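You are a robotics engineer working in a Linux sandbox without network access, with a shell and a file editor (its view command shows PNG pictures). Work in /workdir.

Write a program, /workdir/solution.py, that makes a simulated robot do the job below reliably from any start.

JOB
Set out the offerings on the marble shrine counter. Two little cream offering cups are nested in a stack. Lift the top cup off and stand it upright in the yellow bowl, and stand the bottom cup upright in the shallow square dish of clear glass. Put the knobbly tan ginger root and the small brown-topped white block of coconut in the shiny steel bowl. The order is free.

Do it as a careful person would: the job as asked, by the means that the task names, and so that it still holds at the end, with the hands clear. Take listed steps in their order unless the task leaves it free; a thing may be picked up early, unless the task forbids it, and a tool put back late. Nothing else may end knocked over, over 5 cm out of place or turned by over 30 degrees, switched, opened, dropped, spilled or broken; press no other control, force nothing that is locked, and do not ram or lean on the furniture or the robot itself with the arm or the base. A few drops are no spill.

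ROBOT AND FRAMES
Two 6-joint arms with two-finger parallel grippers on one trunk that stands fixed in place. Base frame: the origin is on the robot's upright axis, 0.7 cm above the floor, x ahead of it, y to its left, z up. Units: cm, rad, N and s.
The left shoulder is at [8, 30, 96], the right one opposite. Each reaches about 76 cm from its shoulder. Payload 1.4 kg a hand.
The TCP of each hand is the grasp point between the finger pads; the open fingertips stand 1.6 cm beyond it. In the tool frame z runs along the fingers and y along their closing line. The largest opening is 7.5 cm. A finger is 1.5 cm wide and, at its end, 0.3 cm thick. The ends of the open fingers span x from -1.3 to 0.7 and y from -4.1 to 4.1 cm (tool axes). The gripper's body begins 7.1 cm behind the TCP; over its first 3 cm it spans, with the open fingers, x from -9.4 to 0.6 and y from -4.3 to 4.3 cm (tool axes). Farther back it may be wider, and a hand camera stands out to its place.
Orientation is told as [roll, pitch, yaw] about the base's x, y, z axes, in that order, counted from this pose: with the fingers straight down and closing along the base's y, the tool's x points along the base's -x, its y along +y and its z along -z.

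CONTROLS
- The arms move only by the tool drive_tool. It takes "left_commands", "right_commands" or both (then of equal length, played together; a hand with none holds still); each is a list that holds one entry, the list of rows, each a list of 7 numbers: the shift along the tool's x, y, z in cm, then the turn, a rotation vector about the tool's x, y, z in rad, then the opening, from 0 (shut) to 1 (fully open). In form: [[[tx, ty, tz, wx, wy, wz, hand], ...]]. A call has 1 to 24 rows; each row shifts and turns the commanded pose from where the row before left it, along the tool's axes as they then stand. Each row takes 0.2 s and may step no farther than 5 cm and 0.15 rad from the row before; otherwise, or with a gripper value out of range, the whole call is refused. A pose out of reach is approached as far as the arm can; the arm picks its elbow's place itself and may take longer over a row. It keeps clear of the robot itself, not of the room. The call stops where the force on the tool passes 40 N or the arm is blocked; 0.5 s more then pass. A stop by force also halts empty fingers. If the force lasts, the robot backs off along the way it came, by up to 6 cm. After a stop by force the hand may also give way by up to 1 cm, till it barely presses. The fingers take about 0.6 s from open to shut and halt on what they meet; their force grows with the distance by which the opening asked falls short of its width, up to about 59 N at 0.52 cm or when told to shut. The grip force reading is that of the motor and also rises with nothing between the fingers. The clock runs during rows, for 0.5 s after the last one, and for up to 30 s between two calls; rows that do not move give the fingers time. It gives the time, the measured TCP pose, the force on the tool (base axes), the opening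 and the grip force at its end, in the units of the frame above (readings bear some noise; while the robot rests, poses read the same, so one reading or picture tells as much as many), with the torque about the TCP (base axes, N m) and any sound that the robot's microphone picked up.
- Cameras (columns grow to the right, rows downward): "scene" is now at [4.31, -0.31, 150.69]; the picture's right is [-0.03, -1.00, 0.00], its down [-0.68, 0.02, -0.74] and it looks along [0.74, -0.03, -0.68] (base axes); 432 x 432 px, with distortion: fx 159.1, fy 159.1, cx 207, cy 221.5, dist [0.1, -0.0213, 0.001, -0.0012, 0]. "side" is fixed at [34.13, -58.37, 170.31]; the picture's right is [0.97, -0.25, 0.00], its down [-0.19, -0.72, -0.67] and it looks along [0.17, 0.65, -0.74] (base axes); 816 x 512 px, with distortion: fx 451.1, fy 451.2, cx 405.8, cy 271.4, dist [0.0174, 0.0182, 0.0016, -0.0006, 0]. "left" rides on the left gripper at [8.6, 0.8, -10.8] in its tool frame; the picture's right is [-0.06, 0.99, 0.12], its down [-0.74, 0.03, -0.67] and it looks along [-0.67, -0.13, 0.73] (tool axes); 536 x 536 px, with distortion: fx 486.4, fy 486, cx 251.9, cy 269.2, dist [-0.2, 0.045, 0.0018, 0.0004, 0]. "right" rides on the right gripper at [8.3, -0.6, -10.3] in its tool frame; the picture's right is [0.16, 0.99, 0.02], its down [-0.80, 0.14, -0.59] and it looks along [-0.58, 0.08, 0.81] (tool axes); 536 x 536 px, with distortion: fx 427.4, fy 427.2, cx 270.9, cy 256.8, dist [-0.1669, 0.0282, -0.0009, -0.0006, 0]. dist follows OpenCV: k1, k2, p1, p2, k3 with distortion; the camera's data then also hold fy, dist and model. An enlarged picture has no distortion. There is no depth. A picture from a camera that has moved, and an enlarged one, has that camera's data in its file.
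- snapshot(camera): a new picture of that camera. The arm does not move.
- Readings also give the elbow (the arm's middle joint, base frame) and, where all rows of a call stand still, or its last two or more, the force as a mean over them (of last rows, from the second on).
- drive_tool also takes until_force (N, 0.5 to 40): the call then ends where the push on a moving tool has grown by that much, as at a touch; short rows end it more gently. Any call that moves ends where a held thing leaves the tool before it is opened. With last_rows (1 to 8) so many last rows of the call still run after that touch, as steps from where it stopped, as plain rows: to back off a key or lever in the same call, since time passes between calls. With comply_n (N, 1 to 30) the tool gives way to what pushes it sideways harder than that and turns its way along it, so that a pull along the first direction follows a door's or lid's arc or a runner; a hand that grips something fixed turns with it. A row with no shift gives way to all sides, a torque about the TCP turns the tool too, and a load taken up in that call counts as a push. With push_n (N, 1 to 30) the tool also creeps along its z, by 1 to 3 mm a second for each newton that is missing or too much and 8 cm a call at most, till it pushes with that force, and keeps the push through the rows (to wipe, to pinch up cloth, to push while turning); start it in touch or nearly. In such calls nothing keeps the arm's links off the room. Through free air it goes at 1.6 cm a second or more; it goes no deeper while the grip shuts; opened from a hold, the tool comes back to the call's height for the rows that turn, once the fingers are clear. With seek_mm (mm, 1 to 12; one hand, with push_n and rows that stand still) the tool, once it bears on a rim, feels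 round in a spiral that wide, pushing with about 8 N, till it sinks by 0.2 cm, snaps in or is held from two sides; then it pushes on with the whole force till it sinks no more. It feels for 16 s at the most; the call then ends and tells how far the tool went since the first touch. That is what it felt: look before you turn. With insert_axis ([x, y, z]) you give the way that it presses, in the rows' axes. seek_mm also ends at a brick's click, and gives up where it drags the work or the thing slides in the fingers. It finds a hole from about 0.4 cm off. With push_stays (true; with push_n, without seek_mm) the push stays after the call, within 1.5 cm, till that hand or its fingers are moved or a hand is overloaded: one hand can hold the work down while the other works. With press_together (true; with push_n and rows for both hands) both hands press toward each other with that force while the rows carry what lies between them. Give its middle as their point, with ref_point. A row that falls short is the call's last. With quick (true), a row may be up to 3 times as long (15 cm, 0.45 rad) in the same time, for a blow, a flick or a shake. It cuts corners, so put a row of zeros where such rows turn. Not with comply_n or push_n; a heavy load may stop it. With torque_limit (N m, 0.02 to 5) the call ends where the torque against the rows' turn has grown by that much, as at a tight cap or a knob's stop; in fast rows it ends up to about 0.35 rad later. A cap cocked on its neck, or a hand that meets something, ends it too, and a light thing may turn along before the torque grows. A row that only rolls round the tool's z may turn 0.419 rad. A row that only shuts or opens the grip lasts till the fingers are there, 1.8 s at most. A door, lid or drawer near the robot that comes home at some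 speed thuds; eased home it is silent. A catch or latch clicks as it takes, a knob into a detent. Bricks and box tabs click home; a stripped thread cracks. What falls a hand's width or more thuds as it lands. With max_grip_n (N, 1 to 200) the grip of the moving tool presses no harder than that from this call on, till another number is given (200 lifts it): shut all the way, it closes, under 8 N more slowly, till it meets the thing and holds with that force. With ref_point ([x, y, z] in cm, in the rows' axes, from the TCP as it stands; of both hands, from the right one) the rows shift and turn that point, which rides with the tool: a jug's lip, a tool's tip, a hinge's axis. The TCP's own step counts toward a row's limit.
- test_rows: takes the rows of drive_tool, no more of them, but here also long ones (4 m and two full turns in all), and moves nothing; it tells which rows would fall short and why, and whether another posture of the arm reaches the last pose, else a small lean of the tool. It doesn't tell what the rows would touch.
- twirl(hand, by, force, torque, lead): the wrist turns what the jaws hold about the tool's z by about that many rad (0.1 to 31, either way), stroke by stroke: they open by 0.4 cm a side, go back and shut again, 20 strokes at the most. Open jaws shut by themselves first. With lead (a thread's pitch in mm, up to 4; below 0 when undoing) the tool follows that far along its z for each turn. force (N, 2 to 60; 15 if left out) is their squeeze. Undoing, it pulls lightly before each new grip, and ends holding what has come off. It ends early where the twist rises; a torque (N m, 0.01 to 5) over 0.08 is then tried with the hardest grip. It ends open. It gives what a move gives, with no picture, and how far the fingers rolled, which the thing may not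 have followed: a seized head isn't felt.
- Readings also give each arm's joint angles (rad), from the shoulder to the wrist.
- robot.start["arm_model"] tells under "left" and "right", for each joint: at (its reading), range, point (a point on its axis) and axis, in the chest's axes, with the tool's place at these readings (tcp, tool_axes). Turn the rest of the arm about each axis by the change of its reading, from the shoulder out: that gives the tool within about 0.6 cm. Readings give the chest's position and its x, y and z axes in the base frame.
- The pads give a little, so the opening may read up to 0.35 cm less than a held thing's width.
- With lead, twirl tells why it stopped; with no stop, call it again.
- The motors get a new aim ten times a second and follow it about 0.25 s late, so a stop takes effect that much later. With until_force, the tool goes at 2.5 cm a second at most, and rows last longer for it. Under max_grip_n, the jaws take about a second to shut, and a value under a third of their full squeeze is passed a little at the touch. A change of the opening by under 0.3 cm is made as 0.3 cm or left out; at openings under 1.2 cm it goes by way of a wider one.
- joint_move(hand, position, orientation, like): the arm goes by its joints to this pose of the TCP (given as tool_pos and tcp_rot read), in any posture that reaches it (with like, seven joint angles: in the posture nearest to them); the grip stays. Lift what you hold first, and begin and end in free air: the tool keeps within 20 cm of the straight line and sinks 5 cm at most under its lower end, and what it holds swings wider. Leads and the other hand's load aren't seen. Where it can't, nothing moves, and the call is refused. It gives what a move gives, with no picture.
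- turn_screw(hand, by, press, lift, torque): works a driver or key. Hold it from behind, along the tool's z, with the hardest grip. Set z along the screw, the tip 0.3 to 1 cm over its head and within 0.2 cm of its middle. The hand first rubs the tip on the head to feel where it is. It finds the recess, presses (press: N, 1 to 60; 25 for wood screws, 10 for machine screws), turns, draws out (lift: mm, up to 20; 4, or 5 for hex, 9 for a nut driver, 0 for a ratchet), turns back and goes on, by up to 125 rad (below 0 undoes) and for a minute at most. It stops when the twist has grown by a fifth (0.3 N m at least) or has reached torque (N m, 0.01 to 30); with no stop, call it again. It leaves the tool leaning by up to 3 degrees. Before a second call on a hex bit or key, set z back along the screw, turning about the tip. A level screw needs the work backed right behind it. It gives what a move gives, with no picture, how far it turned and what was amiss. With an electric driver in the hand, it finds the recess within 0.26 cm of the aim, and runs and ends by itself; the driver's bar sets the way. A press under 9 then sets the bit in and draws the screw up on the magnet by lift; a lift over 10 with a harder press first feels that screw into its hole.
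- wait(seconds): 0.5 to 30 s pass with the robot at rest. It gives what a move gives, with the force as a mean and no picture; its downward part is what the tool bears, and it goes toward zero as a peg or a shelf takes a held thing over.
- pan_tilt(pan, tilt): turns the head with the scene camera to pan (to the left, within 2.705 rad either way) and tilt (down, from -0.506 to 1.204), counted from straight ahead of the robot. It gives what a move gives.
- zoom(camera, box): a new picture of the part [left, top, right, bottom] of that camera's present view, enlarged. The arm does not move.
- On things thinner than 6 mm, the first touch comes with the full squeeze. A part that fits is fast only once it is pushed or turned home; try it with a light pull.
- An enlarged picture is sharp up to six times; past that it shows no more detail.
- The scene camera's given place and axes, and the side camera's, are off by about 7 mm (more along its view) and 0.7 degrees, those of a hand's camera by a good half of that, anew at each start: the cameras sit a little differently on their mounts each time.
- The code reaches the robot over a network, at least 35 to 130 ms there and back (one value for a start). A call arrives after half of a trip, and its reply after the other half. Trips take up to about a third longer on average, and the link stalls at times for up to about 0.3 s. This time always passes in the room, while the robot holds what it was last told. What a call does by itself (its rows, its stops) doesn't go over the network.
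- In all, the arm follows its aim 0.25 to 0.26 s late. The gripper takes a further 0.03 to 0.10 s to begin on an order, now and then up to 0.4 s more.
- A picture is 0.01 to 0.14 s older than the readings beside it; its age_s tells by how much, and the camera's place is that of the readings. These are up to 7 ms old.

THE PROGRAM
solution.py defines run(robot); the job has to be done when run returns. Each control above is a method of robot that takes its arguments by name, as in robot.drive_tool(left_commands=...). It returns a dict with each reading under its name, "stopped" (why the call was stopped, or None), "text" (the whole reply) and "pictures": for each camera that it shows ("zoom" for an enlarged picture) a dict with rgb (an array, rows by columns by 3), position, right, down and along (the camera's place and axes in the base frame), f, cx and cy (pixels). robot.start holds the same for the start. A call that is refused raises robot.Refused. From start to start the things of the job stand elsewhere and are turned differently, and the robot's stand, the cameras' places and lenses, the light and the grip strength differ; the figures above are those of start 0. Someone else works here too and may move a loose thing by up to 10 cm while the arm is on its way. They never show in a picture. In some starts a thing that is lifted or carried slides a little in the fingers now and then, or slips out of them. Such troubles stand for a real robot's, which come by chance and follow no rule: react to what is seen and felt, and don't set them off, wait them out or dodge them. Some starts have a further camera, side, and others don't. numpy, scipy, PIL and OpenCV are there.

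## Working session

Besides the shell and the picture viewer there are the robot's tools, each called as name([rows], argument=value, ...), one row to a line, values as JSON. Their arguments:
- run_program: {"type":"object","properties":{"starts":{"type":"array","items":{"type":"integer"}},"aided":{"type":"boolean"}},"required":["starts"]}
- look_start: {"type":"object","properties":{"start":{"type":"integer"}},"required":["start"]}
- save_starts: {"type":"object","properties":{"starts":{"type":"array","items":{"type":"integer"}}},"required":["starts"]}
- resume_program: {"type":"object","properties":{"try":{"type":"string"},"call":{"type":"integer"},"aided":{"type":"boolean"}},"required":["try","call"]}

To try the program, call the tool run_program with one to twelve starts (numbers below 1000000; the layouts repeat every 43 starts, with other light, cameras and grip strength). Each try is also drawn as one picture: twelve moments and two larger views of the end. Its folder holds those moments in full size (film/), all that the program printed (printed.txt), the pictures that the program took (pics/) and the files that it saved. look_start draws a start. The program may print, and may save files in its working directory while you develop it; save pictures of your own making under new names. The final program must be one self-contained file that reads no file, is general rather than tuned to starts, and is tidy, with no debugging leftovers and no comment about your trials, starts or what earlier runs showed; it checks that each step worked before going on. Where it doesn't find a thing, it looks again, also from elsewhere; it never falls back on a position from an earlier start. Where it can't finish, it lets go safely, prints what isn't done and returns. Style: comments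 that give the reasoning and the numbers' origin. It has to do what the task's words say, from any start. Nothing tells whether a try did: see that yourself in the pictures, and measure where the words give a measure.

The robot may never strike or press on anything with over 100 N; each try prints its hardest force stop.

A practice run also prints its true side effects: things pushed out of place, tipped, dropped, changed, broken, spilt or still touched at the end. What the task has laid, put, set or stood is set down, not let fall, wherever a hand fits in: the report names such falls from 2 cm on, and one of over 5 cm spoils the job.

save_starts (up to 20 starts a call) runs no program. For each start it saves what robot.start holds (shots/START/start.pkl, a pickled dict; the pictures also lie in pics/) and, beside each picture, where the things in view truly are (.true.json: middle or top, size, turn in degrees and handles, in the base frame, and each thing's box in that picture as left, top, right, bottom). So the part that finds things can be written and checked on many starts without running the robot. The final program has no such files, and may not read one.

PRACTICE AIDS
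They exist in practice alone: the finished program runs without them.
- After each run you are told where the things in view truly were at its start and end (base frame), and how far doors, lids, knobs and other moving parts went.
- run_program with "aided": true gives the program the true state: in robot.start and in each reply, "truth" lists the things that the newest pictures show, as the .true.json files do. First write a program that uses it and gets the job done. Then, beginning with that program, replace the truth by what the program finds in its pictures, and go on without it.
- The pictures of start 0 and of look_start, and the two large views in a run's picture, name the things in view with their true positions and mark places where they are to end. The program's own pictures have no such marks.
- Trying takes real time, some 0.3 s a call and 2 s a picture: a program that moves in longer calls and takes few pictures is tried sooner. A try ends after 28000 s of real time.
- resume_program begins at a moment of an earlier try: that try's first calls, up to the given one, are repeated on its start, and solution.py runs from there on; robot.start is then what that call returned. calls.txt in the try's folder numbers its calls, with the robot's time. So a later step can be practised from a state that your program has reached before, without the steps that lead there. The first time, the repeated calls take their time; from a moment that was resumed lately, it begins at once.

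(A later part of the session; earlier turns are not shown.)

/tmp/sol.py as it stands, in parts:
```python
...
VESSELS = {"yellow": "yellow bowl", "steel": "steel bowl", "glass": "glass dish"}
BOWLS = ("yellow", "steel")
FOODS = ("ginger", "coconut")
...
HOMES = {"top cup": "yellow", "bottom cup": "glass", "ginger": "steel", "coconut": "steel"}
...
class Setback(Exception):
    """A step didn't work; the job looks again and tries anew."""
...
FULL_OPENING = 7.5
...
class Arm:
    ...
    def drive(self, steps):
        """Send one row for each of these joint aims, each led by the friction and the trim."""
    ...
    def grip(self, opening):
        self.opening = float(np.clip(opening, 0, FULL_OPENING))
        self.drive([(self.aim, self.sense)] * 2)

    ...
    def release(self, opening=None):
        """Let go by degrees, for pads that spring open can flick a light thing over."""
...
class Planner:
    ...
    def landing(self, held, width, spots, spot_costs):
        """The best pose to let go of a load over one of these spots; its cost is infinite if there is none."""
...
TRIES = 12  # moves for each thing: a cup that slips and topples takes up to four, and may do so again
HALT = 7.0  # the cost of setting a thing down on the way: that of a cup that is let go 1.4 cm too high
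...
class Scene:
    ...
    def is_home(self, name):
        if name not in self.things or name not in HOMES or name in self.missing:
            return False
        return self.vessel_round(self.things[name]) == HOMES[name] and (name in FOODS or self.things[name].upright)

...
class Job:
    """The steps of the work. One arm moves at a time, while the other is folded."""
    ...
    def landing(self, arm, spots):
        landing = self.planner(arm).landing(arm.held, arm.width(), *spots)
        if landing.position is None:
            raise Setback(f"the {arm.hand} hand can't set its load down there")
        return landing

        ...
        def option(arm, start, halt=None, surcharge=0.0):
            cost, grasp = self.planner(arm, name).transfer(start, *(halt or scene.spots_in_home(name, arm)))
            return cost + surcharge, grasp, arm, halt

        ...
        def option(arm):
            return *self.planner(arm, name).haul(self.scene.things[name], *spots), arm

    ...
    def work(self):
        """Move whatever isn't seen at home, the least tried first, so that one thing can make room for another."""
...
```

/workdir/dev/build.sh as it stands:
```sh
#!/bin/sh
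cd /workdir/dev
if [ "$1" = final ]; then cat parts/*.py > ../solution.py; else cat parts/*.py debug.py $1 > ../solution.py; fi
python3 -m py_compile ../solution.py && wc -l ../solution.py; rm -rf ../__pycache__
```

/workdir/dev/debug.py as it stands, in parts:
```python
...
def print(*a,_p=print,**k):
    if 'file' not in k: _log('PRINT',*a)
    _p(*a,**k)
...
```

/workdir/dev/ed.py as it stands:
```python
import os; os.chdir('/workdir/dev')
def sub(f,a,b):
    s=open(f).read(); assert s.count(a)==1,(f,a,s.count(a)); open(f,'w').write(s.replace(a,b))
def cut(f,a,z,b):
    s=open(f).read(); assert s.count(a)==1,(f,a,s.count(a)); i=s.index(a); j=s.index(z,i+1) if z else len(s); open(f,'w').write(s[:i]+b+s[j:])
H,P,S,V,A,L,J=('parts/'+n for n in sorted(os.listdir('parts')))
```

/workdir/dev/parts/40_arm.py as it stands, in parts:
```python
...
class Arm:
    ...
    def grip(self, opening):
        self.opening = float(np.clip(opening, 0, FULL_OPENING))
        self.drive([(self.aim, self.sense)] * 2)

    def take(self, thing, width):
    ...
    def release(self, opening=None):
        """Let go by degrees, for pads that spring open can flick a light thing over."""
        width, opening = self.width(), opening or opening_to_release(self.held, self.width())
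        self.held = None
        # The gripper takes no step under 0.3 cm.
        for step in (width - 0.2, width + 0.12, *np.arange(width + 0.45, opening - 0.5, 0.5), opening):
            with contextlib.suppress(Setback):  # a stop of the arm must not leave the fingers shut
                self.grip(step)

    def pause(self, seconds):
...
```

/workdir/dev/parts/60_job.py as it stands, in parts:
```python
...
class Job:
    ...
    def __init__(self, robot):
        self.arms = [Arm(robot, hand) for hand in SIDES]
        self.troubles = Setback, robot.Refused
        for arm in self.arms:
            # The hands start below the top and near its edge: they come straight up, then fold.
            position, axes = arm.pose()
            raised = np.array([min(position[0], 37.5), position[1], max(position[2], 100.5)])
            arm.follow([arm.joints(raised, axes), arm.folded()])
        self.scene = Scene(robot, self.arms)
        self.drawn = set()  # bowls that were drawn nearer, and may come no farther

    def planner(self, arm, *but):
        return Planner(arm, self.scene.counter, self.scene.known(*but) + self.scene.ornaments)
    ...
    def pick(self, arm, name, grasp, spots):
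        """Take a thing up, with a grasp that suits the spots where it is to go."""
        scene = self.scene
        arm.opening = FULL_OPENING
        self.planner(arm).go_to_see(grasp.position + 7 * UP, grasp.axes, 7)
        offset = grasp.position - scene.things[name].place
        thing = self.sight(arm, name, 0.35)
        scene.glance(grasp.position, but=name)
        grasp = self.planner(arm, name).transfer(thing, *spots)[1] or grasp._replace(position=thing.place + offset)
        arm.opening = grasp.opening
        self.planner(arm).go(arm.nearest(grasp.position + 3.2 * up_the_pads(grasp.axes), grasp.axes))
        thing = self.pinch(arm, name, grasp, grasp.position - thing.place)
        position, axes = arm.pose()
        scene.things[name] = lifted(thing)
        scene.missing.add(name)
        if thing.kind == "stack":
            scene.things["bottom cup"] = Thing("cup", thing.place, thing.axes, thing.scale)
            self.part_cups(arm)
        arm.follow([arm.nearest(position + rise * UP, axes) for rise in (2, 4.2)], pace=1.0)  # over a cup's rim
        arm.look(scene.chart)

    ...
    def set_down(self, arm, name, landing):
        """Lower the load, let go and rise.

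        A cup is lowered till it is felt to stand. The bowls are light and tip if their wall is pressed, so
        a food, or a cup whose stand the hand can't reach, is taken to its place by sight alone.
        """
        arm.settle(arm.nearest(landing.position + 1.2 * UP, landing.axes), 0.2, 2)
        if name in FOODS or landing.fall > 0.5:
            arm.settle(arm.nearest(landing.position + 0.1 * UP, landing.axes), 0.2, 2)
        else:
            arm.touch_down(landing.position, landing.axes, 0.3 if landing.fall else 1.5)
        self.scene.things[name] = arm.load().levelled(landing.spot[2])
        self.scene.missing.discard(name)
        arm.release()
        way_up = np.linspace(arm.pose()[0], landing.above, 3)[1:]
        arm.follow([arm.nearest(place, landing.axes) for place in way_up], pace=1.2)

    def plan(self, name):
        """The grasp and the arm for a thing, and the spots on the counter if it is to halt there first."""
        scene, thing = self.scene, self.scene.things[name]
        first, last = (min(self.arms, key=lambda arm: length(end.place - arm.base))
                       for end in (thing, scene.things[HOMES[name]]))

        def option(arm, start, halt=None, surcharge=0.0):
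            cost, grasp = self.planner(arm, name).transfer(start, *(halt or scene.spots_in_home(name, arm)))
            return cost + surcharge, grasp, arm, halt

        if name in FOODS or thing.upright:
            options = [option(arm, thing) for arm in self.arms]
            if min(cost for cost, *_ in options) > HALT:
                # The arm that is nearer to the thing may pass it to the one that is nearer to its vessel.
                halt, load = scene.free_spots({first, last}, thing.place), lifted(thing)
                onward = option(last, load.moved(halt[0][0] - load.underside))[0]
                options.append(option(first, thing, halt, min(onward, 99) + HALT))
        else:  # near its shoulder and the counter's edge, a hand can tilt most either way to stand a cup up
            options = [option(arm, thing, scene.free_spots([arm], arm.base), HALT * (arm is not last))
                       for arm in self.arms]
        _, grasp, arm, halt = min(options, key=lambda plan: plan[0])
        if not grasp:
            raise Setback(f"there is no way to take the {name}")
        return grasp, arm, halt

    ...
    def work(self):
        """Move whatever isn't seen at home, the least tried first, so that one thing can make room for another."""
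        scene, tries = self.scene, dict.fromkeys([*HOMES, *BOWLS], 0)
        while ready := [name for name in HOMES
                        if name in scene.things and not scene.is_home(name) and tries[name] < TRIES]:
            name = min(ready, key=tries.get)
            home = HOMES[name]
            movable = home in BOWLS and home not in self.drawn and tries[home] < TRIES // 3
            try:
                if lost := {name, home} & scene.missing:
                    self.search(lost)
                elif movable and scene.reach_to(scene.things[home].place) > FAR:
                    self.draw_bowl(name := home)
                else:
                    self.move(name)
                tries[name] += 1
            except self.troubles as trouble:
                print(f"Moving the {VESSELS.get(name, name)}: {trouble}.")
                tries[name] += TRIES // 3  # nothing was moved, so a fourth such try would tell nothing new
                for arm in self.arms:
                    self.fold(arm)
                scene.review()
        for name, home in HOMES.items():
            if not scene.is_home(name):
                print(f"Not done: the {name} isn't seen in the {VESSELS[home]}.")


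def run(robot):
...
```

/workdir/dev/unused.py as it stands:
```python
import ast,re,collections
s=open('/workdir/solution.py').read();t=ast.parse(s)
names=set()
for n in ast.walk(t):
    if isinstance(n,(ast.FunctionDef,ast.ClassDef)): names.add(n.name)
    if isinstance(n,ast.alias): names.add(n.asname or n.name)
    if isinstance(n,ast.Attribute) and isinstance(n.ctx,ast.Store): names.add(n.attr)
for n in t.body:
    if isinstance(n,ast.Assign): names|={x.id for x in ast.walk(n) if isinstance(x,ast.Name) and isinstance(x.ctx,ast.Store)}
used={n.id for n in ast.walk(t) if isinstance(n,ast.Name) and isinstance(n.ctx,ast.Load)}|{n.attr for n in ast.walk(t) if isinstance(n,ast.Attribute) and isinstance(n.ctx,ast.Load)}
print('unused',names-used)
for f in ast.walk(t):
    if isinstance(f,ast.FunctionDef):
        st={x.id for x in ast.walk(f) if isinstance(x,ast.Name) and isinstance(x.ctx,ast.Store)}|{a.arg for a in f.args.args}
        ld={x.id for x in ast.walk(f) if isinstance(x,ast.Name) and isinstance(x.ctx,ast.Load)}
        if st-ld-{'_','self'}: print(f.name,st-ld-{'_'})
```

```bash
cd /workdir/dev; cat > /tmp/e.py <<'EOF'
from ed import *
sub(A, """        self.opening = float(np.clip(opening, 0, FULL_OPENING))
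        self.drive([(self.aim, self.sense)] * 2)
""", """        \"\"\"Move the fingers alone. A stop doesn't end the step, lest they be left shut on a thing unawares.\"\"\"
        self.opening = float(np.clip(opening, 0, FULL_OPENING))
        with contextlib.suppress(Setback):
            self.drive([(self.aim, self.sense)] * 2)
""")
sub(A, """            with contextlib.suppress(Setback):  # a stop of the arm must not leave the fingers shut
                self.grip(step)
""", """            self.grip(step)
""")
sub(J, """        self.drawn = set()  # bowls that were drawn nearer, and may come no farther
""", """        self.drawn = set()  # bowls that were drawn nearer, and may come no farther
        self.taken = set()  # things that were taken up and not yet set down, even if they fell into their vessel
""")
sub(J, """        scene.missing.add(name)
        if thing.kind == "stack":
""", """        scene.missing.add(name)
        self.taken.add(name)
        if thing.kind == "stack":
""")
sub(J, """        self.scene.missing.discard(name)
        arm.release()
""", """        self.scene.missing.discard(name)
        self.taken.discard(name)
        arm.release()
""")
sub(J, """                options.append(option(first, thing, halt, min(onward, 99) + HALT))
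""", """                if thing.kind == "stack":  # it has to come off in any case, to free the bottom cup
                    onward = min(onward, 99)
                options.append(option(first, thing, halt, onward + HALT))
""")
sub(J, """        \"\"\"Move whatever isn't seen at home, the least tried first, so that one thing can make room for another.\"\"\"
        scene, tries = self.scene, dict.fromkeys([*HOMES, *BOWLS], 0)
        while ready := [name for name in HOMES
                        if name in scene.things and not scene.is_home(name) and tries[name] < TRIES]:
""", """        \"\"\"Move whatever isn't set down at home, the least tried first, so that one can make room for another.\"\"\"
        scene, tries = self.scene, dict.fromkeys([*HOMES, *BOWLS], 0)
        while ready := [name for name in HOMES if name in scene.things and tries[name] < TRIES
                        and (name in self.taken or not scene.is_home(name))]:
""")
sub(J, """                print(f"Not done: the {name} isn't seen in the {VESSELS[home]}.")
""", """                print(f"Not done: the {name} isn't seen {'lying' if name in FOODS else 'upright'} in the {VESSELS[home]}.")
            elif name in self.taken:
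                print(f"Not done as asked: the {name} fell into the {VESSELS[home]}, and wasn't set down.")
""")
sub(J, """            if not scene.is_home(name):
                print(f"Not done: the {name} isn't seen {'lying' if name in FOODS else 'upright'} in the {VESSELS[home]}.")
""", """            if not scene.is_home(name):
                how = "lying" if name in FOODS else "upright"
                print(f"Not done: the {name} isn't seen {how} in the {VESSELS[home]}.")
""")
EOF
PYTHONPATH=. python3 /tmp/e.py
cat > x18.py <<'EOF'
def _run(robot):
    job=Job(robot);sd=job.set_down;once=set()
    def set_down(arm,name,landing):
        sd(arm,name,landing)
        if name not in once and landing.spot[2]>job.scene.counter.z+.1:
            once.add(name);job.taken.add(name);raise Setback('pretend it fell')
    job.set_down=set_down
    job.work()
EOF
sh build.sh x18.py
```

```text
2022 ../solution.py
```

run_program(starts=[96,188,1,3,6,12], aided=true)

```text
start 96: the program ran to its end; ended at 922 s after 415 calls; force stops 0; side effects: fresh ginger root was let fall 3 cm into its place; picture: runs/098_start96/film.png
truly, at the start (base frame, cm): offering cup middle [59.8, -8.7, 97.5], turned -179.0 degrees; yellow dish middle [63.3, -24.7, 97.6], turned 101.0 degrees; offering cup middle [59.8, -8.7, 96.4], turned -179.0 degrees; glass ashtray middle [64.2, -39.4, 95.9], turned -175.0 degrees; fresh ginger root middle [58.0, 32.3, 95.7], turned -165.0 degrees; weighing bowl middle [65.4, 4.7, 97.3], turned -174.0 degrees; dried coconut piece middle [64.4, 25.1, 95.4], turned 2.0 degrees; incense bowl middle [63.2, 46.9, 99.1], turned -134.0 degrees; pagoda ornament middle [77.7, 33.7, 106.7], turned 144.0 degrees; pagoda ornament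 middle [78.6, -26.0, 110.1], turned 172.0 degrees
truly, at the end (base frame, cm): offering cup middle [64.8, -23.6, 96.8], turned 151.0 degrees; yellow dish middle [63.4, -24.7, 97.6], turned 101.0 degrees; offering cup middle [64.1, -39.4, 97.3], turned 138.0 degrees; glass ashtray middle [64.2, -39.4, 95.9], turned -175.0 degrees; fresh ginger root middle [65.4, 4.4, 96.1], turned 141.0 degrees; weighing bowl middle [65.4, 4.7, 97.3], turned -174.0 degrees; dried coconut piece middle [66.3, 6.5, 96.6], turned -28.0 degrees
Moving the top cup: pretend it fell.
Moving the bottom cup: pretend it fell.
Moving the ginger: pretend it fell.
Moving the coconut: pretend it fell.
Moving the bottom cup: the bottom cup is no longer where it was.
Moving the ginger: there is no way to take the ginger.
Moving the coconut: no camera shows the coconut.
Moving the bottom cup: the bottom cup is no longer where it was.
Moving the ginger: there is no way to take the ginger.
Moving the coconut: no camera shows the coconut.
Moving the ginger: there is no way to take the ginger.
Moving the coconut: no camera shows the coconut.
Not done as asked: the ginger fell into the steel bowl, and wasn't set down.
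Not done: the coconut isn't seen lying in the steel bowl.

start 188: the program ran to its end; ended at 1063 s after 422 calls; force stops 0; side effects: fresh ginger root was let fall 3 cm into its place; picture: runs/098_start188/film.png
truly, at the start (base frame, cm): offering cup middle [59.3, -8.9, 97.0], turned 177.0 degrees; yellow dish middle [59.3, -21.7, 97.1], turned -94.0 degrees; offering cup middle [59.3, -8.9, 95.8], turned 177.0 degrees; glass ashtray middle [55.6, -41.8, 95.3], turned 64.0 degrees; fresh ginger root middle [56.6, 16.1, 95.1], turned 82.0 degrees; weighing bowl middle [75.8, 10.7, 96.8], turned -40.0 degrees; dried coconut piece middle [63.5, 36.1, 94.8], turned 144.0 degrees; incense bowl middle [68.0, 48.5, 98.5], turned 170.0 degrees; pagoda ornament middle [72.9, -32.2, 109.4], turned 179.0 degrees; pagoda ornament middle [78.5, 32.3, 106.4], turned 131.0 degrees
truly, at the end (base frame, cm): offering cup middle [61.0, -20.1, 96.2], turned 107.0 degrees; yellow dish middle [59.8, -21.5, 97.1], turned -95.0 degrees; offering cup middle [56.2, -42.3, 96.7], turned 140.0 degrees; glass ashtray middle [55.6, -41.8, 95.3], turned 64.0 degrees; fresh ginger root middle [73.5, 11.8, 95.5], turned 151.0 degrees; weighing bowl middle [72.9, 11.2, 96.8], turned -40.0 degrees; dried coconut piece middle [70.6, 11.2, 96.2], turned 94.0 degrees
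Moving the top cup: pretend it fell.
Moving the bottom cup: pretend it fell.
Moving the ginger: pretend it fell.
Moving the coconut: pretend it fell.
Moving the top cup: the fingers missed the top cup.
Moving the ginger: there is no way to take the ginger.
Moving the coconut: no camera shows the coconut.
Moving the top cup: there is no way to take the top cup.
Moving the ginger: there is no way to take the ginger.
Moving the coconut: no camera shows the coconut.
Moving the top cup: there is no way to take the top cup.
Moving the ginger: there is no way to take the ginger.
Moving the coconut: no camera shows the coconut.
Moving the top cup: there is no way to take the top cup.
Not done as asked: the top cup fell into the yellow bowl, and wasn't set down.
Not done as asked: the ginger fell into the steel bowl, and wasn't set down.
Not done: the coconut isn't seen lying in the steel bowl.

start 1: the program ran to its end; ended at 742 s after 357 calls; force stops 0; side effects: none; picture: runs/098_start1/film.png
truly, at the start (base frame, cm): offering cup middle [46.5, -0.7, 98.3], turned 174.0 degrees; yellow dish middle [43.0, -13.4, 98.3], turned 143.0 degrees; offering cup middle [46.5, -0.7, 97.1], turned 174.0 degrees; glass ashtray middle [49.1, -34.7, 96.5], turned -109.0 degrees; fresh ginger root middle [60.2, 27.3, 96.4], turned -120.0 degrees; weighing bowl middle [55.7, 10.6, 98.1], turned -8.0 degrees; dried coconut piece middle [51.1, 29.1, 96.1], turned 101.0 degrees; offering vase middle [42.5, -72.1, 103.6], turned 168.0 degrees; pagoda ornament middle [57.6, -50.5, 114.5], turned 155.0 degrees; incense bowl middle [58.3, 54.0, 99.8], turned -157.0 degrees; pagoda ornament middle [68.5, 39.4, 107.1], turned 139.0 degrees; pagoda ornament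 middle [61.2, -22.3, 111.4], turned 145.0 degrees
truly, at the end (base frame, cm): offering cup middle [42.8, -13.6, 97.5], turned 169.0 degrees; yellow dish middle [43.0, -13.4, 98.3], turned 143.0 degrees; offering cup middle [49.1, -34.7, 97.9], turned 137.0 degrees; glass ashtray middle [49.1, -34.7, 96.5], turned -109.0 degrees; fresh ginger root middle [55.3, 9.6, 96.8], turned 108.0 degrees; weighing bowl middle [55.9, 10.3, 98.1], turned -8.0 degrees; dried coconut piece middle [57.2, 11.2, 97.3], turned 122.0 degrees
Moving the top cup: pretend it fell.
Moving the bottom cup: pretend it fell.
Moving the ginger: pretend it fell.
Moving the coconut: pretend it fell.
Moving the ginger: there is no way to take the ginger.
Moving the coconut: no camera shows the coconut.
Moving the ginger: there is no way to take the ginger.
Moving the coconut: no camera shows the coconut.
Moving the ginger: there is no way to take the ginger.
Moving the coconut: no camera shows the coconut.
Not done as asked: the ginger fell into the steel bowl, and wasn't set down.
Not done: the coconut isn't seen lying in the steel bowl.

start 3: the program ran to its end; ended at 829 s after 355 calls; force stops 0; side effects: none; picture: runs/098_start3/film.png
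truly, at the start (base frame, cm): offering cup middle [54.7, -7.7, 98.7], turned 174.0 degrees; yellow dish middle [70.0, -16.8, 98.8], turned -178.0 degrees; offering cup middle [54.7, -7.7, 97.6], turned 174.0 degrees; glass ashtray middle [55.9, -40.5, 97.1], turned 48.0 degrees; fresh ginger root middle [65.2, 19.7, 96.9], turned 154.0 degrees; weighing bowl middle [71.5, 2.4, 98.5], turned -32.0 degrees; dried coconut piece middle [54.5, 26.9, 96.6], turned -176.0 degrees; incense bowl middle [64.4, 48.0, 100.3], turned 135.0 degrees; pagoda ornament middle [78.3, 22.2, 107.0], turned -180.0 degrees; pagoda ornament middle [72.3, -34.8, 111.7], turned -150.0 degrees
truly, at the end (base frame, cm): offering cup middle [69.8, -16.3, 98.0], turned 155.0 degrees; yellow dish middle [69.5, -16.6, 98.8], turned 176.0 degrees; offering cup middle [56.4, -40.8, 98.5], turned 130.0 degrees; glass ashtray middle [55.9, -40.5, 97.1], turned 48.0 degrees; fresh ginger root middle [69.0, 3.1, 97.2], turned 161.0 degrees; weighing bowl middle [70.5, 4.6, 98.5], turned -28.0 degrees; dried coconut piece middle [70.8, 5.7, 97.0], turned 149.0 degrees
Moving the top cup: pretend it fell.
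Moving the bottom cup: pretend it fell.
Moving the ginger: pretend it fell.
Moving the coconut: pretend it fell.
Moving the top cup: there is no way to take the top cup.
Moving the ginger: no camera shows the ginger.
Moving the coconut: there is no way to take the coconut.
Moving the top cup: there is no way to take the top cup.
Moving the ginger: no camera shows the ginger.
Moving the coconut: there is no way to take the coconut.
Moving the top cup: there is no way to take the top cup.
Moving the ginger: no camera shows the ginger.
Moving the coconut: there is no way to take the coconut.
Not done as asked: the top cup fell into the yellow bowl, and wasn't set down.
Not done: the ginger isn't seen lying in the steel bowl.
Not done as asked: the coconut fell into the steel bowl, and wasn't set down.

start 6: the program ran to its end; ended at 928 s after 379 calls; force stops 0; side effects: none; picture: runs/098_start6/film.png
truly, at the start (base frame, cm): offering cup middle [55.2, -4.6, 97.4], turned 179.0 degrees; yellow dish middle [55.9, -18.3, 97.5], turned -12.0 degrees; offering cup middle [55.2, -4.6, 96.2], turned 179.0 degrees; glass ashtray middle [56.4, -33.3, 95.7], turned -87.0 degrees; fresh ginger root middle [63.2, 34.0, 95.5], turned -42.0 degrees; weighing bowl middle [64.5, 2.8, 97.2], turned -92.0 degrees; dried coconut piece middle [61.8, 22.8, 95.2], turned 108.0 degrees; incense bowl middle [61.3, 51.0, 99.0], turned -133.0 degrees; pagoda ornament middle [73.6, 34.3, 107.2], turned 141.0 degrees
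truly, at the end (base frame, cm): offering cup middle [56.5, -18.3, 96.6], turned -166.0 degrees; yellow dish middle [55.9, -18.3, 97.5], turned -12.0 degrees; offering cup middle [56.7, -33.2, 97.1], turned 152.0 degrees; glass ashtray middle [56.4, -33.3, 95.7], turned -87.0 degrees; fresh ginger root middle [65.3, 2.6, 96.2], turned -1.0 degrees; weighing bowl middle [64.4, 3.0, 97.2], turned -92.0 degrees; dried coconut piece middle [63.2, 4.7, 96.5], turned 33.0 degrees
Moving the top cup: pretend it fell.
Moving the bottom cup: pretend it fell.
Moving the ginger: pretend it fell.
Moving the coconut: pretend it fell.
Moving the ginger: there is no way to take the ginger.
Moving the coconut: no camera shows the coconut.
Moving the ginger: there is no way to take the ginger.
Moving the coconut: no camera shows the coconut.
Moving the ginger: there is no way to take the ginger.
Moving the coconut: no camera shows the coconut.
Not done as asked: the ginger fell into the steel bowl, and wasn't set down.
Not done: the coconut isn't seen lying in the steel bowl.

start 12: the program ran to its end; ended at 1026 s after 428 calls; force stops 0; side effects: none; picture: runs/098_start12/film.png
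truly, at the start (base frame, cm): offering cup middle [52.1, -5.4, 98.4], turned 178.0 degrees; yellow dish middle [54.9, -16.5, 98.5], turned 93.0 degrees; offering cup middle [52.1, -5.4, 97.2], turned 178.0 degrees; glass ashtray middle [56.0, -32.4, 96.6], turned 134.0 degrees; fresh ginger root middle [59.9, 23.2, 96.5], turned 120.0 degrees; weighing bowl middle [53.8, 9.5, 98.2], turned 153.0 degrees; dried coconut piece middle [62.6, 30.6, 96.2], turned -20.0 degrees; incense bowl middle [58.1, 52.1, 99.9], turned -145.0 degrees; pagoda ornament middle [70.2, -23.2, 109.7], turned 162.0 degrees; pagoda ornament middle [71.0, 37.0, 107.3], turned -169.0 degrees
truly, at the end (base frame, cm): offering cup middle [56.4, -16.8, 97.6], turned 89.0 degrees; yellow dish middle [55.8, -16.8, 98.5], turned 93.0 degrees; offering cup middle [56.3, -32.4, 98.0], turned 164.0 degrees; glass ashtray middle [56.0, -32.4, 96.6], turned 134.0 degrees; fresh ginger root middle [54.2, 10.5, 96.9], turned -170.0 degrees; weighing bowl middle [53.8, 9.5, 98.2], turned 153.0 degrees; dried coconut piece middle [54.2, 7.6, 97.6], turned -72.0 degrees
Moving the top cup: pretend it fell.
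Moving the bottom cup: pretend it fell.
Moving the ginger: pretend it fell.
Moving the coconut: pretend it fell.
Moving the top cup: the fingers missed the top cup.
Moving the ginger: there is no way to take the ginger.
Moving the coconut: no camera shows the coconut.
Moving the top cup: the fingers missed the top cup.
Moving the top cup: the fingers missed the top cup.
Moving the ginger: there is no way to take the ginger.
Moving the coconut: no camera shows the coconut.
Moving the ginger: there is no way to take the ginger.
Moving the coconut: no camera shows the coconut.
Not done as asked: the ginger fell into the steel bowl, and wasn't set down.
Not done: the coconut isn't seen lying in the steel bowl.
```

```bash
cd /workdir/dev && sh build.sh final && awk 'length>120' ../solution.py; python3 unused.py; wc -l ../solution.py; python3 -c "import ast;ast.parse(open('/workdir/solution.py').read())"; cp ../solution.py old/solution_099.py; ls parts; ls ../runs | tail -3
```

```text
1899 ../solution.py
unused {'run'}
1899 ../solution.py
00_head.py
10_picture.py
20_shapes.py
30_survey.py
40_arm.py
50_plan.py
60_job.py
098_start3
098_start6
098_start96
```

```bash
cd /workdir && sed -n 1,420p solution.py
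```

```text
"""Set out the offerings on the shrine counter.

The head camera finds the counter, and the things on it by fitting the outlines of simple solids.
The arms' readings are off by more than the pinch of a nested cup allows, so each hand finds its
true pose by matching the marble's veins in its own camera with those that the head saw. One thing
at a time is then pinched, carried and set down, with a look from the hand before each step. After
each move the head looks over the counter again, and what isn't seen in its vessel is fetched anew.
A bowl at the very end of the arms' reach is first drawn a little nearer, within its allowed 5 cm.

Lengths are in cm, angles in rad and places in the base frame, unless told otherwise.
"""
import contextlib
import copy
import functools
import itertools
from collections import namedtuple

import cv2
import numpy as np
from scipy import ndimage
from scipy.optimize import least_squares
from scipy.spatial.transform import Rotation

UP = np.array([0.0, 0.0, 1.0])
LEVEL = np.array([1.0, 1.0, 0.0])
DEGREE = np.pi / 180

VESSELS = {"yellow": "yellow bowl", "steel": "steel bowl", "glass": "glass dish"}
BOWLS = ("yellow", "steel")
FOODS = ("ginger", "coconut")
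# In the order of work: the ginger goes before the coconut, which fits into the room that is left.
HOMES = {"top cup": "yellow", "bottom cup": "glass", "ginger": "steel", "coconut": "steel"}
SLAB = 3.0  # thickness of the marble, cm
SPAN = 70.0  # the arms reach no farther than this along the counter, either way
SURROUND = 14.0  # the head looks this much farther, for a hand at a thing comes that near to its neighbours


class Setback(Exception):
    """A step didn't work; the job looks again and tries anew."""


def turn(vector):
    """Rotation matrix (or matrices) of a rotation vector."""
    return Rotation.from_rotvec(vector).as_matrix()


def turn_vector(matrix):
    return Rotation.from_matrix(matrix).as_rotvec()


def heading(angle):
    """Level unit vector(s) at this angle from the base's x."""
    return np.stack([np.cos(angle), np.sin(angle), np.zeros_like(angle)], -1)


def bearing(vector):
    return np.arctan2(vector[..., 1], vector[..., 0])


def slant(direction):
    """Angle of unit vector(s) from straight down."""
    return np.arccos(np.clip(-direction[..., 2], -1, 1))


def length(vector):
    return np.linalg.norm(vector, axis=-1)


def unit(vector):
    return vector / np.maximum(length(vector), 1e-9)[..., None]


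def combinations(*values):
    """Every combination of these values, as one flat array for each."""
    return [grid.ravel() for grid in np.meshgrid(*values, indexing="ij")]


def blur(image, sigma):
    return cv2.GaussianBlur(image, (0, 0), sigma)


def grow(mask, pixels):
    """The mask widened by so many pixels."""
    return cv2.distanceTransform((~mask).astype(np.uint8), cv2.DIST_L2, 3) <= pixels


def peaks(image, count=5):
    """Rows and columns of the highest peaks of an image, down to half the highest."""
    tops = np.argwhere((image == ndimage.maximum_filter(image, 9)) & (image > max(0.5 * image.max(), 0.05)))
    return sorted(map(tuple, tops), key=lambda top: -image[top])[:count]


def sample(image, uv):
    """Bilinear values of an image at pixel places of any shape; 0 outside it."""
    flat = np.nan_to_num(uv).reshape(-1, uv.shape[-2], 2).clip(-9e3, 9e3).astype(np.float32)
    values = cv2.remap(image, flat, None, cv2.INTER_LINEAR)
    return values.reshape(uv.shape[:-1] + image.shape[2:])


# ------------------------------------------------------------------ pictures

class Picture:
    """An image with its camera. `axes` holds right, down and along as columns."""

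    def __init__(self, rgb, position, axes, focal, centre, dist=None):
        self.rgb = np.asarray(rgb, np.float32)
        self.position = np.array(position, float)
        self.axes = np.array(axes, float)
        self.focal = np.array(focal, float)
        self.centre = np.array(centre, float)
        self.dist = np.zeros(5) if dist is None else np.array(dist, float)
        self.valid = np.ones(self.rgb.shape[:2], bool)

    @classmethod
    def of(cls, data):
        axes = np.column_stack([data["right"], data["down"], data["along"]])
        return cls(data["rgb"], data["position"], axes, [data["f"], data.get("fy", data["f"])],
                   [data["cx"], data["cy"]], data.get("dist"))

    def moved(self, position, axes):
        """The picture with its camera carried from a frame's own axes to where that frame stands."""
        return Picture(self.rgb, position + axes @ self.position, axes @ self.axes,
                       self.focal, self.centre, self.dist)

    def halved(self):
        rgb = cv2.resize(self.rgb, None, fx=0.5, fy=0.5, interpolation=cv2.INTER_AREA)
        return Picture(rgb, self.position, self.axes, self.focal / 2, self.centre / 2 - 0.25, self.dist)

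    def pixels(self):
        """The column and the row of every pixel."""
        rows, columns = self.rgb.shape[:2]
        return np.stack(np.meshgrid(np.arange(columns), np.arange(rows)), -1).astype(float)

    def project(self, points):
        local = (points - self.position) @ self.axes
        depth = np.maximum(local[..., 2], 1e-3)
        x, y = local[..., 0] / depth, local[..., 1] / depth
        if self.dist.any():
            k1, k2, p1, p2, k3 = self.dist
            # The lens polynomial folds back far outside the image, so it is cut off there.
            r2 = np.minimum(x * x + y * y, 3.0)
            gain = 1 + r2 * (k1 + r2 * (k2 + r2 * k3))
            x, y = (x * gain + 2 * p1 * x * y + p2 * (r2 + 2 * x * x),
                    y * gain + 2 * p2 * x * y + p1 * (r2 + 2 * y * y))
        return np.stack([x, y], -1) * self.focal + self.centre

    def rays(self, uv):
        xy = (np.asarray(uv, float) - self.centre) / self.focal
        if self.dist.any():
            xy = cv2.undistortPoints(xy.reshape(-1, 1, 2), np.eye(3), self.dist).reshape(xy.shape)
        return np.concatenate([xy, np.ones_like(xy[..., :1])], -1) @ self.axes.T

    def on_level(self, uv, z):
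        """Where the rays through these pixels come down to the height z."""
        rays = self.rays(uv)
        return self.position + rays * (z - self.position[2]) / np.minimum(rays[..., 2:], -1e-3)


def top_view(pictures, middle, yaw, extent, scale):
    """Pictures from one place, redrawn as one that looks straight down.

    `yaw` is the heading of its upward direction; it spans `extent` cm about `middle`
    at `scale` pixels a cm. Level circles and squares keep their shape in it.
    """
    columns, rows = (int(e * scale) for e in extent)
    axes = np.column_stack([heading(yaw - np.pi / 2), -heading(yaw), -UP])
    local = (middle - pictures[0].position) @ axes
    view = Picture(np.zeros((rows, columns, 3)), pictures[0].position, axes, [local[2] * scale] * 2,
                   np.array([columns, rows]) / 2 - local[:2] * scale)
    points = view.on_level(view.pixels(), middle[2])
    total = np.full((rows, columns), 1e-6, np.float32)
    for picture in pictures:
        uv = picture.project(points)
        border = np.minimum(uv, np.array(picture.rgb.shape[1::-1]) - 1 - uv).min(-1)
        weight = np.clip(border - 1, 0, 60).astype(np.float32) ** 2  # fade, so seams make no edges
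        view.rgb += sample(picture.rgb, uv) * weight[..., None]
        view.valid &= sample(np.float32(~picture.valid), uv) == 0
        total += weight
    view.rgb /= total[..., None]
    view.valid &= total > 0.5
    return view


def hull_mask(picture, points):
    """The part of a picture that the convex hull of these points covers."""
    mask = np.zeros(picture.rgb.shape[:2], np.uint8)
    points = points[(points - picture.position) @ picture.axes[:, 2] > 0.5]
    if len(points) > 2:
        corners = picture.project(points).clip(-9e3, 9e3).round().astype(np.int32)
        cv2.fillConvexPoly(mask, cv2.convexHull(corners), 1)
    return mask > 0


def covered(picture, bodies):
    """The part of a picture that these things or arms cover."""
    mask = np.zeros(picture.rgb.shape[:2], bool)
    for body in bodies:
        mask |= body.mask(picture)
    return mask


def colours(rgb, marble):
    """Colour classes as masks. They are told against the marble, so a colour cast cancels.

    The limits are logarithms of ratios, set in the gaps between the things' colours: -0.75 is half
    the marble's brightness, and the marble's own veins stay within 0.2 of its balance of red and blue.
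    """
    tint = np.log((blur(rgb, 1.2) + 3) / (np.median(rgb[marble], 0) + 3))
    red, green, blue = np.moveaxis(tint, -1, 0)
    dark = green < -0.75
    yellow = green - blue > np.maximum(0.45, 2.2 * (red - green))
    warm = (red - blue > 0.2) & (red - green > 0.06) & ~yellow
    brown = warm & (2 * (red - 2 * green + blue) - green > 0.47)  # redder and darker than tan
    return {"dark": dark & (red - blue < 0.25), "yellow": yellow, "warm": warm, "brown": brown,
            "tan": warm & ~brown, "plain": (np.abs(red - blue) < 0.3) & ~dark}


# -------------------------------------------------------------------- shapes

class Shape:
    """A round or square body, told by (radius, height) pairs in cm.

    wall: the outside, from foot to rim. hollow: the inside, from the axis out to the rim.
    rings: level edges seen all round from above. arcs: level edges seen on the near side only.
    spine: how much farther the body reaches along its x than its radius says.
    """

    def __init__(self, wall, hollow=(), rings=(), arcs=(), spine=0.0, square=False):
        self.wall = np.array(wall, float)
        self.radius, self.height = self.wall[:, 0].max(), self.wall[-1, 1]
        self.top = np.array([*(hollow or [(0, self.height)]), (self.radius, self.height)], float)
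        self.floor = self.top[0, 1]
        self.rings, self.arcs, self.spine, self.square = list(rings), list(arcs), spine, square

    def ring(self, radius, height, count=44):
        """Points on a level ring, and its outward normals there."""
        out = heading((np.arange(count) + 0.499) * 2 * np.pi / count)
        points = out / np.abs(out).max(1, keepdims=True) if self.square else out
        return points * (radius + self.spine, radius, 0) + height * UP, np.trunc(points) if self.square else out

    def surface(self):
        return np.vstack([self.ring(radius, height, 20)[0] for radius, height in self.wall])

    def depths(self):
        """Signed distance from the body by height (from -5 cm on) and radius, in half millimetres."""
        solid = np.zeros((1000, 400), np.uint8)
        section = np.vstack([(0, 0), self.wall, self.top[::-1]]) + (0, 5)
        cv2.fillPoly(solid, [np.round(section * 20).astype(np.int32)], 1)
        outside, inside = (cv2.distanceTransform(part, cv2.DIST_L2, 5) for part in (1 - solid, solid))
        return (outside - inside) / 20

    def radii(self, points):
        """The radius of the ring that each point lies on."""
        x, y = np.maximum(np.abs(points[..., 0]) - self.spine, 0), np.abs(points[..., 1])
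        return np.maximum(x, y) if self.square else np.sqrt(x * x + y * y)

    def outline(self, eyes):
        """Points, tangents and visibility of the edges seen from these eyes, in the body's frame."""
        flare = (self.wall[1, 0] - self.wall[0, 0]) / (self.wall[1, 1] - self.wall[0, 1])
        parts = []
        for radius, height in self.rings + self.arcs:
            edge, out = self.ring(radius, height)
            seen = ((eyes[:, None] - edge) * (out - flare * UP)).sum(-1) > 0
            if (radius, height) in self.rings:
                seen |= eyes[:, 2:] > height
            elif height < 0.2:  # the foot of a thing that has fallen over
                seen |= eyes[:, 2:] < 0
            parts.append((np.broadcast_to(edge, seen.shape + (3,)),
                          np.broadcast_to(np.cross(UP, out), seen.shape + (3,)), seen))
        if not self.square:
            parts += self.flanks(eyes)
        return [np.concatenate(column, 1) for column in zip(*parts)]

    def flanks(self, eyes):
        """The two lines on a round wall along which the sight lines graze it."""
        heights = np.linspace(0.08, 0.92, 12) * self.height
        radii = np.interp(heights, self.wall[:, 1], self.wall[:, 0])
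        flares = (np.interp(heights + 0.01, self.wall[:, 1], self.wall[:, 0]) - radii) / 0.01
        cosine = (radii + flares * (eyes[:, 2:] - heights)) / length(eyes[:, None, :2])
        parts = []
        for sign in (1, -1):
            out = heading(bearing(eyes)[:, None] + sign * np.arccos(cosine.clip(-1, 1)))
            parts.append((out * radii[:, None] + heights[:, None] * UP, out * flares[:, None] + UP,
                          np.abs(cosine) < 1))
        return parts


class Lumpy(Shape):
    """A body whose outline is that of a few overlapping ellipsoids, given as (centre, radii)."""

    def __init__(self, lumps, wall, spine):
        super().__init__(wall, spine=spine)
        self.lumps = np.array(lumps, float)
        ball = unit(np.column_stack(combinations(*[(-1.0, 0, 1)] * 3)))
        self.surface = np.vstack([centre + radii * ball for centre, radii in self.lumps])

    def outline(self, eyes):
        parts = []
        for index, (centre, radii) in enumerate(self.lumps):
            sight = (eyes - centre) / radii  # so scaled, the lump is a ball of radius 1
            share = 1 / length(sight)[:, None, None]
            first = unit(np.cross(sight, UP + 0.01))[:, None]
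            second = np.cross(unit(sight)[:, None], first)
            angles = np.arange(0, 2 * np.pi, 0.6 / radii.sum())[:, None]
            circle = np.cos(angles) * first + np.sin(angles) * second
            limb = centre + radii * (share ** 2 * sight[:, None] + np.sqrt(1 - share ** 2) * circle)
            seen = np.ones(limb.shape[:2], bool)
            for other, size in np.delete(self.lumps, index, 0):
                seen &= length(np.cross((limb - other) / size, unit((limb - eyes[:, None]) / size))) > 1
            parts.append((limb, (np.cos(angles) * second - np.sin(angles) * first) * radii, seen))
        return [np.concatenate(column, 1) for column in zip(*parts)]


# The things' usual sizes, as measured from their outlines in enlarged pictures. Their true sizes
# differ by some percent, so each is scaled to its picture. The two ornaments are only kept clear of.
SHAPES = {
    "cup": Shape([(1.41, 0), (2.4, 3.62)], rings=[(2.28, 3.6)], arcs=[(1.41, 0)]),
    "stack": Shape([(1.41, 0), (2.4, 3.62), (2.1, 3.63), (2.4, 4.82)],
                   rings=[(2.28, 4.8)], arcs=[(2.28, 3.62), (1.41, 0)]),
    "yellow": Shape([(3.42, 0), (5.98, 6.15)], hollow=[(0, 0.7), (2.8, 0.7), (5.3, 6.15)],
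                    rings=[(5.93, 6.13)], arcs=[(3.35, 0)]),
    "steel": Shape([(3.4, 0), (4.65, 1.5), (6.1, 3.35), (6.45, 5.6)],
                   hollow=[(0, 0.7), (3.2, 0.7), (5.5, 3.4), (6.0, 5.6)], rings=[(6.5, 5.6)], arcs=[(3.4, 0.1)]),
    "glass": Shape([(6.0, 0), (6.0, 2.7)], hollow=[(0, 1.2), (4.6, 1.2), (4.7, 2.7)],
                   rings=[(5.92, 2.52), (4.65, 2.45), (5.95, 0.08)], square=True),
    "coconut": Shape([(1.42, 0), (1.42, 1.6)], rings=[(1.43, 1.5)], arcs=[(1.33, 1.15), (1.3, 0.15)],
                     spine=0.62, square=True),
    "ginger": Lumpy([[(0, 0, 1.1), (2.92, 1.23, 1.09)], [(1.09, 1.17, 0.8), (0.92, 0.92, 0.68)],
                     [(-1.43, -1.12, 0.73), (0.67, 0.67, 0.54)]], [(1.2, 0), (1.7, 0.9), (0.5, 2.2)], spine=1.3),
    "pagoda": Shape([(6.0, 0), (0.5, 40)]),
    "censer": Shape([(4.2, 0), (7.2, 4.5), (8.0, 9.1)]),
}

# How a thing may come to rest: turned from its usual stand about its x and y, in degrees.
# A cup lies on its cone's side; the ginger can stand on edge, propped on a knob.
RESTS = {"cup": [(0, 0), (0, 75), (180, 0)], "coconut": [(0, 0), (90, 0), (0, 90), (180, 0)],
         "ginger": [(0, 0), (71, 0), (-71, 0), (116, 0), (-116, 0), (180, 0)]}

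# Each kind's colour class, the share of its area that should have it, and the least outline score
# that counts from the head: midway between what the thing itself and what bare veins can give.
LOOKS = {"cup": ("plain", 0.3, 0.4), "stack": ("plain", 0.6, 0.37), "yellow": ("yellow", 0.6, 0.4),
         "steel": ("plain", 0.5, 0.38), "glass": ("plain", 0.6, 0.36), "coconut": ("brown", 0.3, 0.44),
         "ginger": ("tan", 0.5, 0.5)}


class Thing:
    """A shape whose foot is at `place`; `score` tells how well it matched its picture."""

    def __init__(self, kind, place, axes=np.eye(3), scale=1.0, score=0.0):
        self.kind, self.shape, self.score = kind, SHAPES[kind], score
        self.place, self.axes, self.scale = np.array(place, float), axes, scale
        self.middle = self.at_height(self.shape.height / 2)
        self.surface = self.outward(self.shape.surface)
        self.underside = np.array([*self.middle[:2], self.surface[:, 2].min()])
        self.upright = axes[2, 2] > 0.9  # within 26 degrees, from which a cup rocks back onto its foot

    @classmethod
    def resting(cls, kind, spot, yaw, rest, scale=1.0):
        """A thing that rests on this spot in one of its RESTS."""
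        thing = cls(kind, spot, turn(yaw * UP) @ turn(np.radians([*rest, 0])), scale)
        return thing.moved(spot - thing.underside)

    def outward(self, points):
        """Points of the shape's frame in the frame that the thing stands in."""
        return self.place + self.scale * points @ self.axes.T

    def inward(self, points):
        return (points - self.place) @ self.axes / self.scale

    def at_height(self, height):
        return self.outward(height * UP)

    def rim(self, radius=None):
        return self.outward(self.shape.ring(radius or self.shape.wall[-1, 0], self.shape.height)[0])

    def moved(self, position, axes=np.eye(3)):
        return Thing(self.kind, position + axes @ self.place, axes @ self.axes, self.scale, self.score)

    def levelled(self, z):
        """The thing as it comes to stand if it is let go over the height z."""
        upright = Rotation.align_vectors([UP], [self.axes[:, 2]])[0].as_matrix() @ self.axes
        return Thing(self.kind, [*self.middle[:2], z], upright, self.scale, self.score)

    def seen_from(self, position, axes):
        return self.moved(-position @ axes, axes.T)

    def outline(self, eye):
        """Points and tangents of the edges that are seen from this eye."""
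        points, tangents, visible = self.shape.outline(self.inward(eye)[None])
        return self.outward(points[visible]), tangents[visible] @ self.axes.T

    def mask(self, picture):
        return hull_mask(picture, self.surface)

    def distance(self, points):
        """Signed distance of points from the body; far points read too near, but still far."""
        local = self.inward(points)
        rows = (20 * local[..., 2] + 100.5).astype(int).clip(0, 999)
        columns = (20 * self.shape.radii(local) + 0.5).astype(int).clip(0, 399)
        return self.shape.depths[rows, columns] * self.scale

    def top_under(self, points):
        """Height of the upright body's upper surface under these points; its foot's beside it."""
        radii = self.shape.radii(self.inward(points))
        return self.place[2] + self.scale * np.interp(radii, *self.shape.top.T, right=0)


# ------------------------------------------------------------ outline fitting

def climb(score, start, spread, rounds=8, count=120):
    """Maximise score(vectors) near `start` by drawing samples about the best so far."""
    random = np.random.default_rng(0)
    best, middle, spread = np.array(start, float), np.array(start, float), np.array(spread, float)
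    for _ in range(rounds):
        tries = np.vstack([best, middle, middle + spread * random.standard_normal((count, len(best)))])
        scores = score(tries)
        order = np.argsort(-scores)[:8]
        best = tries[order[0]]
```

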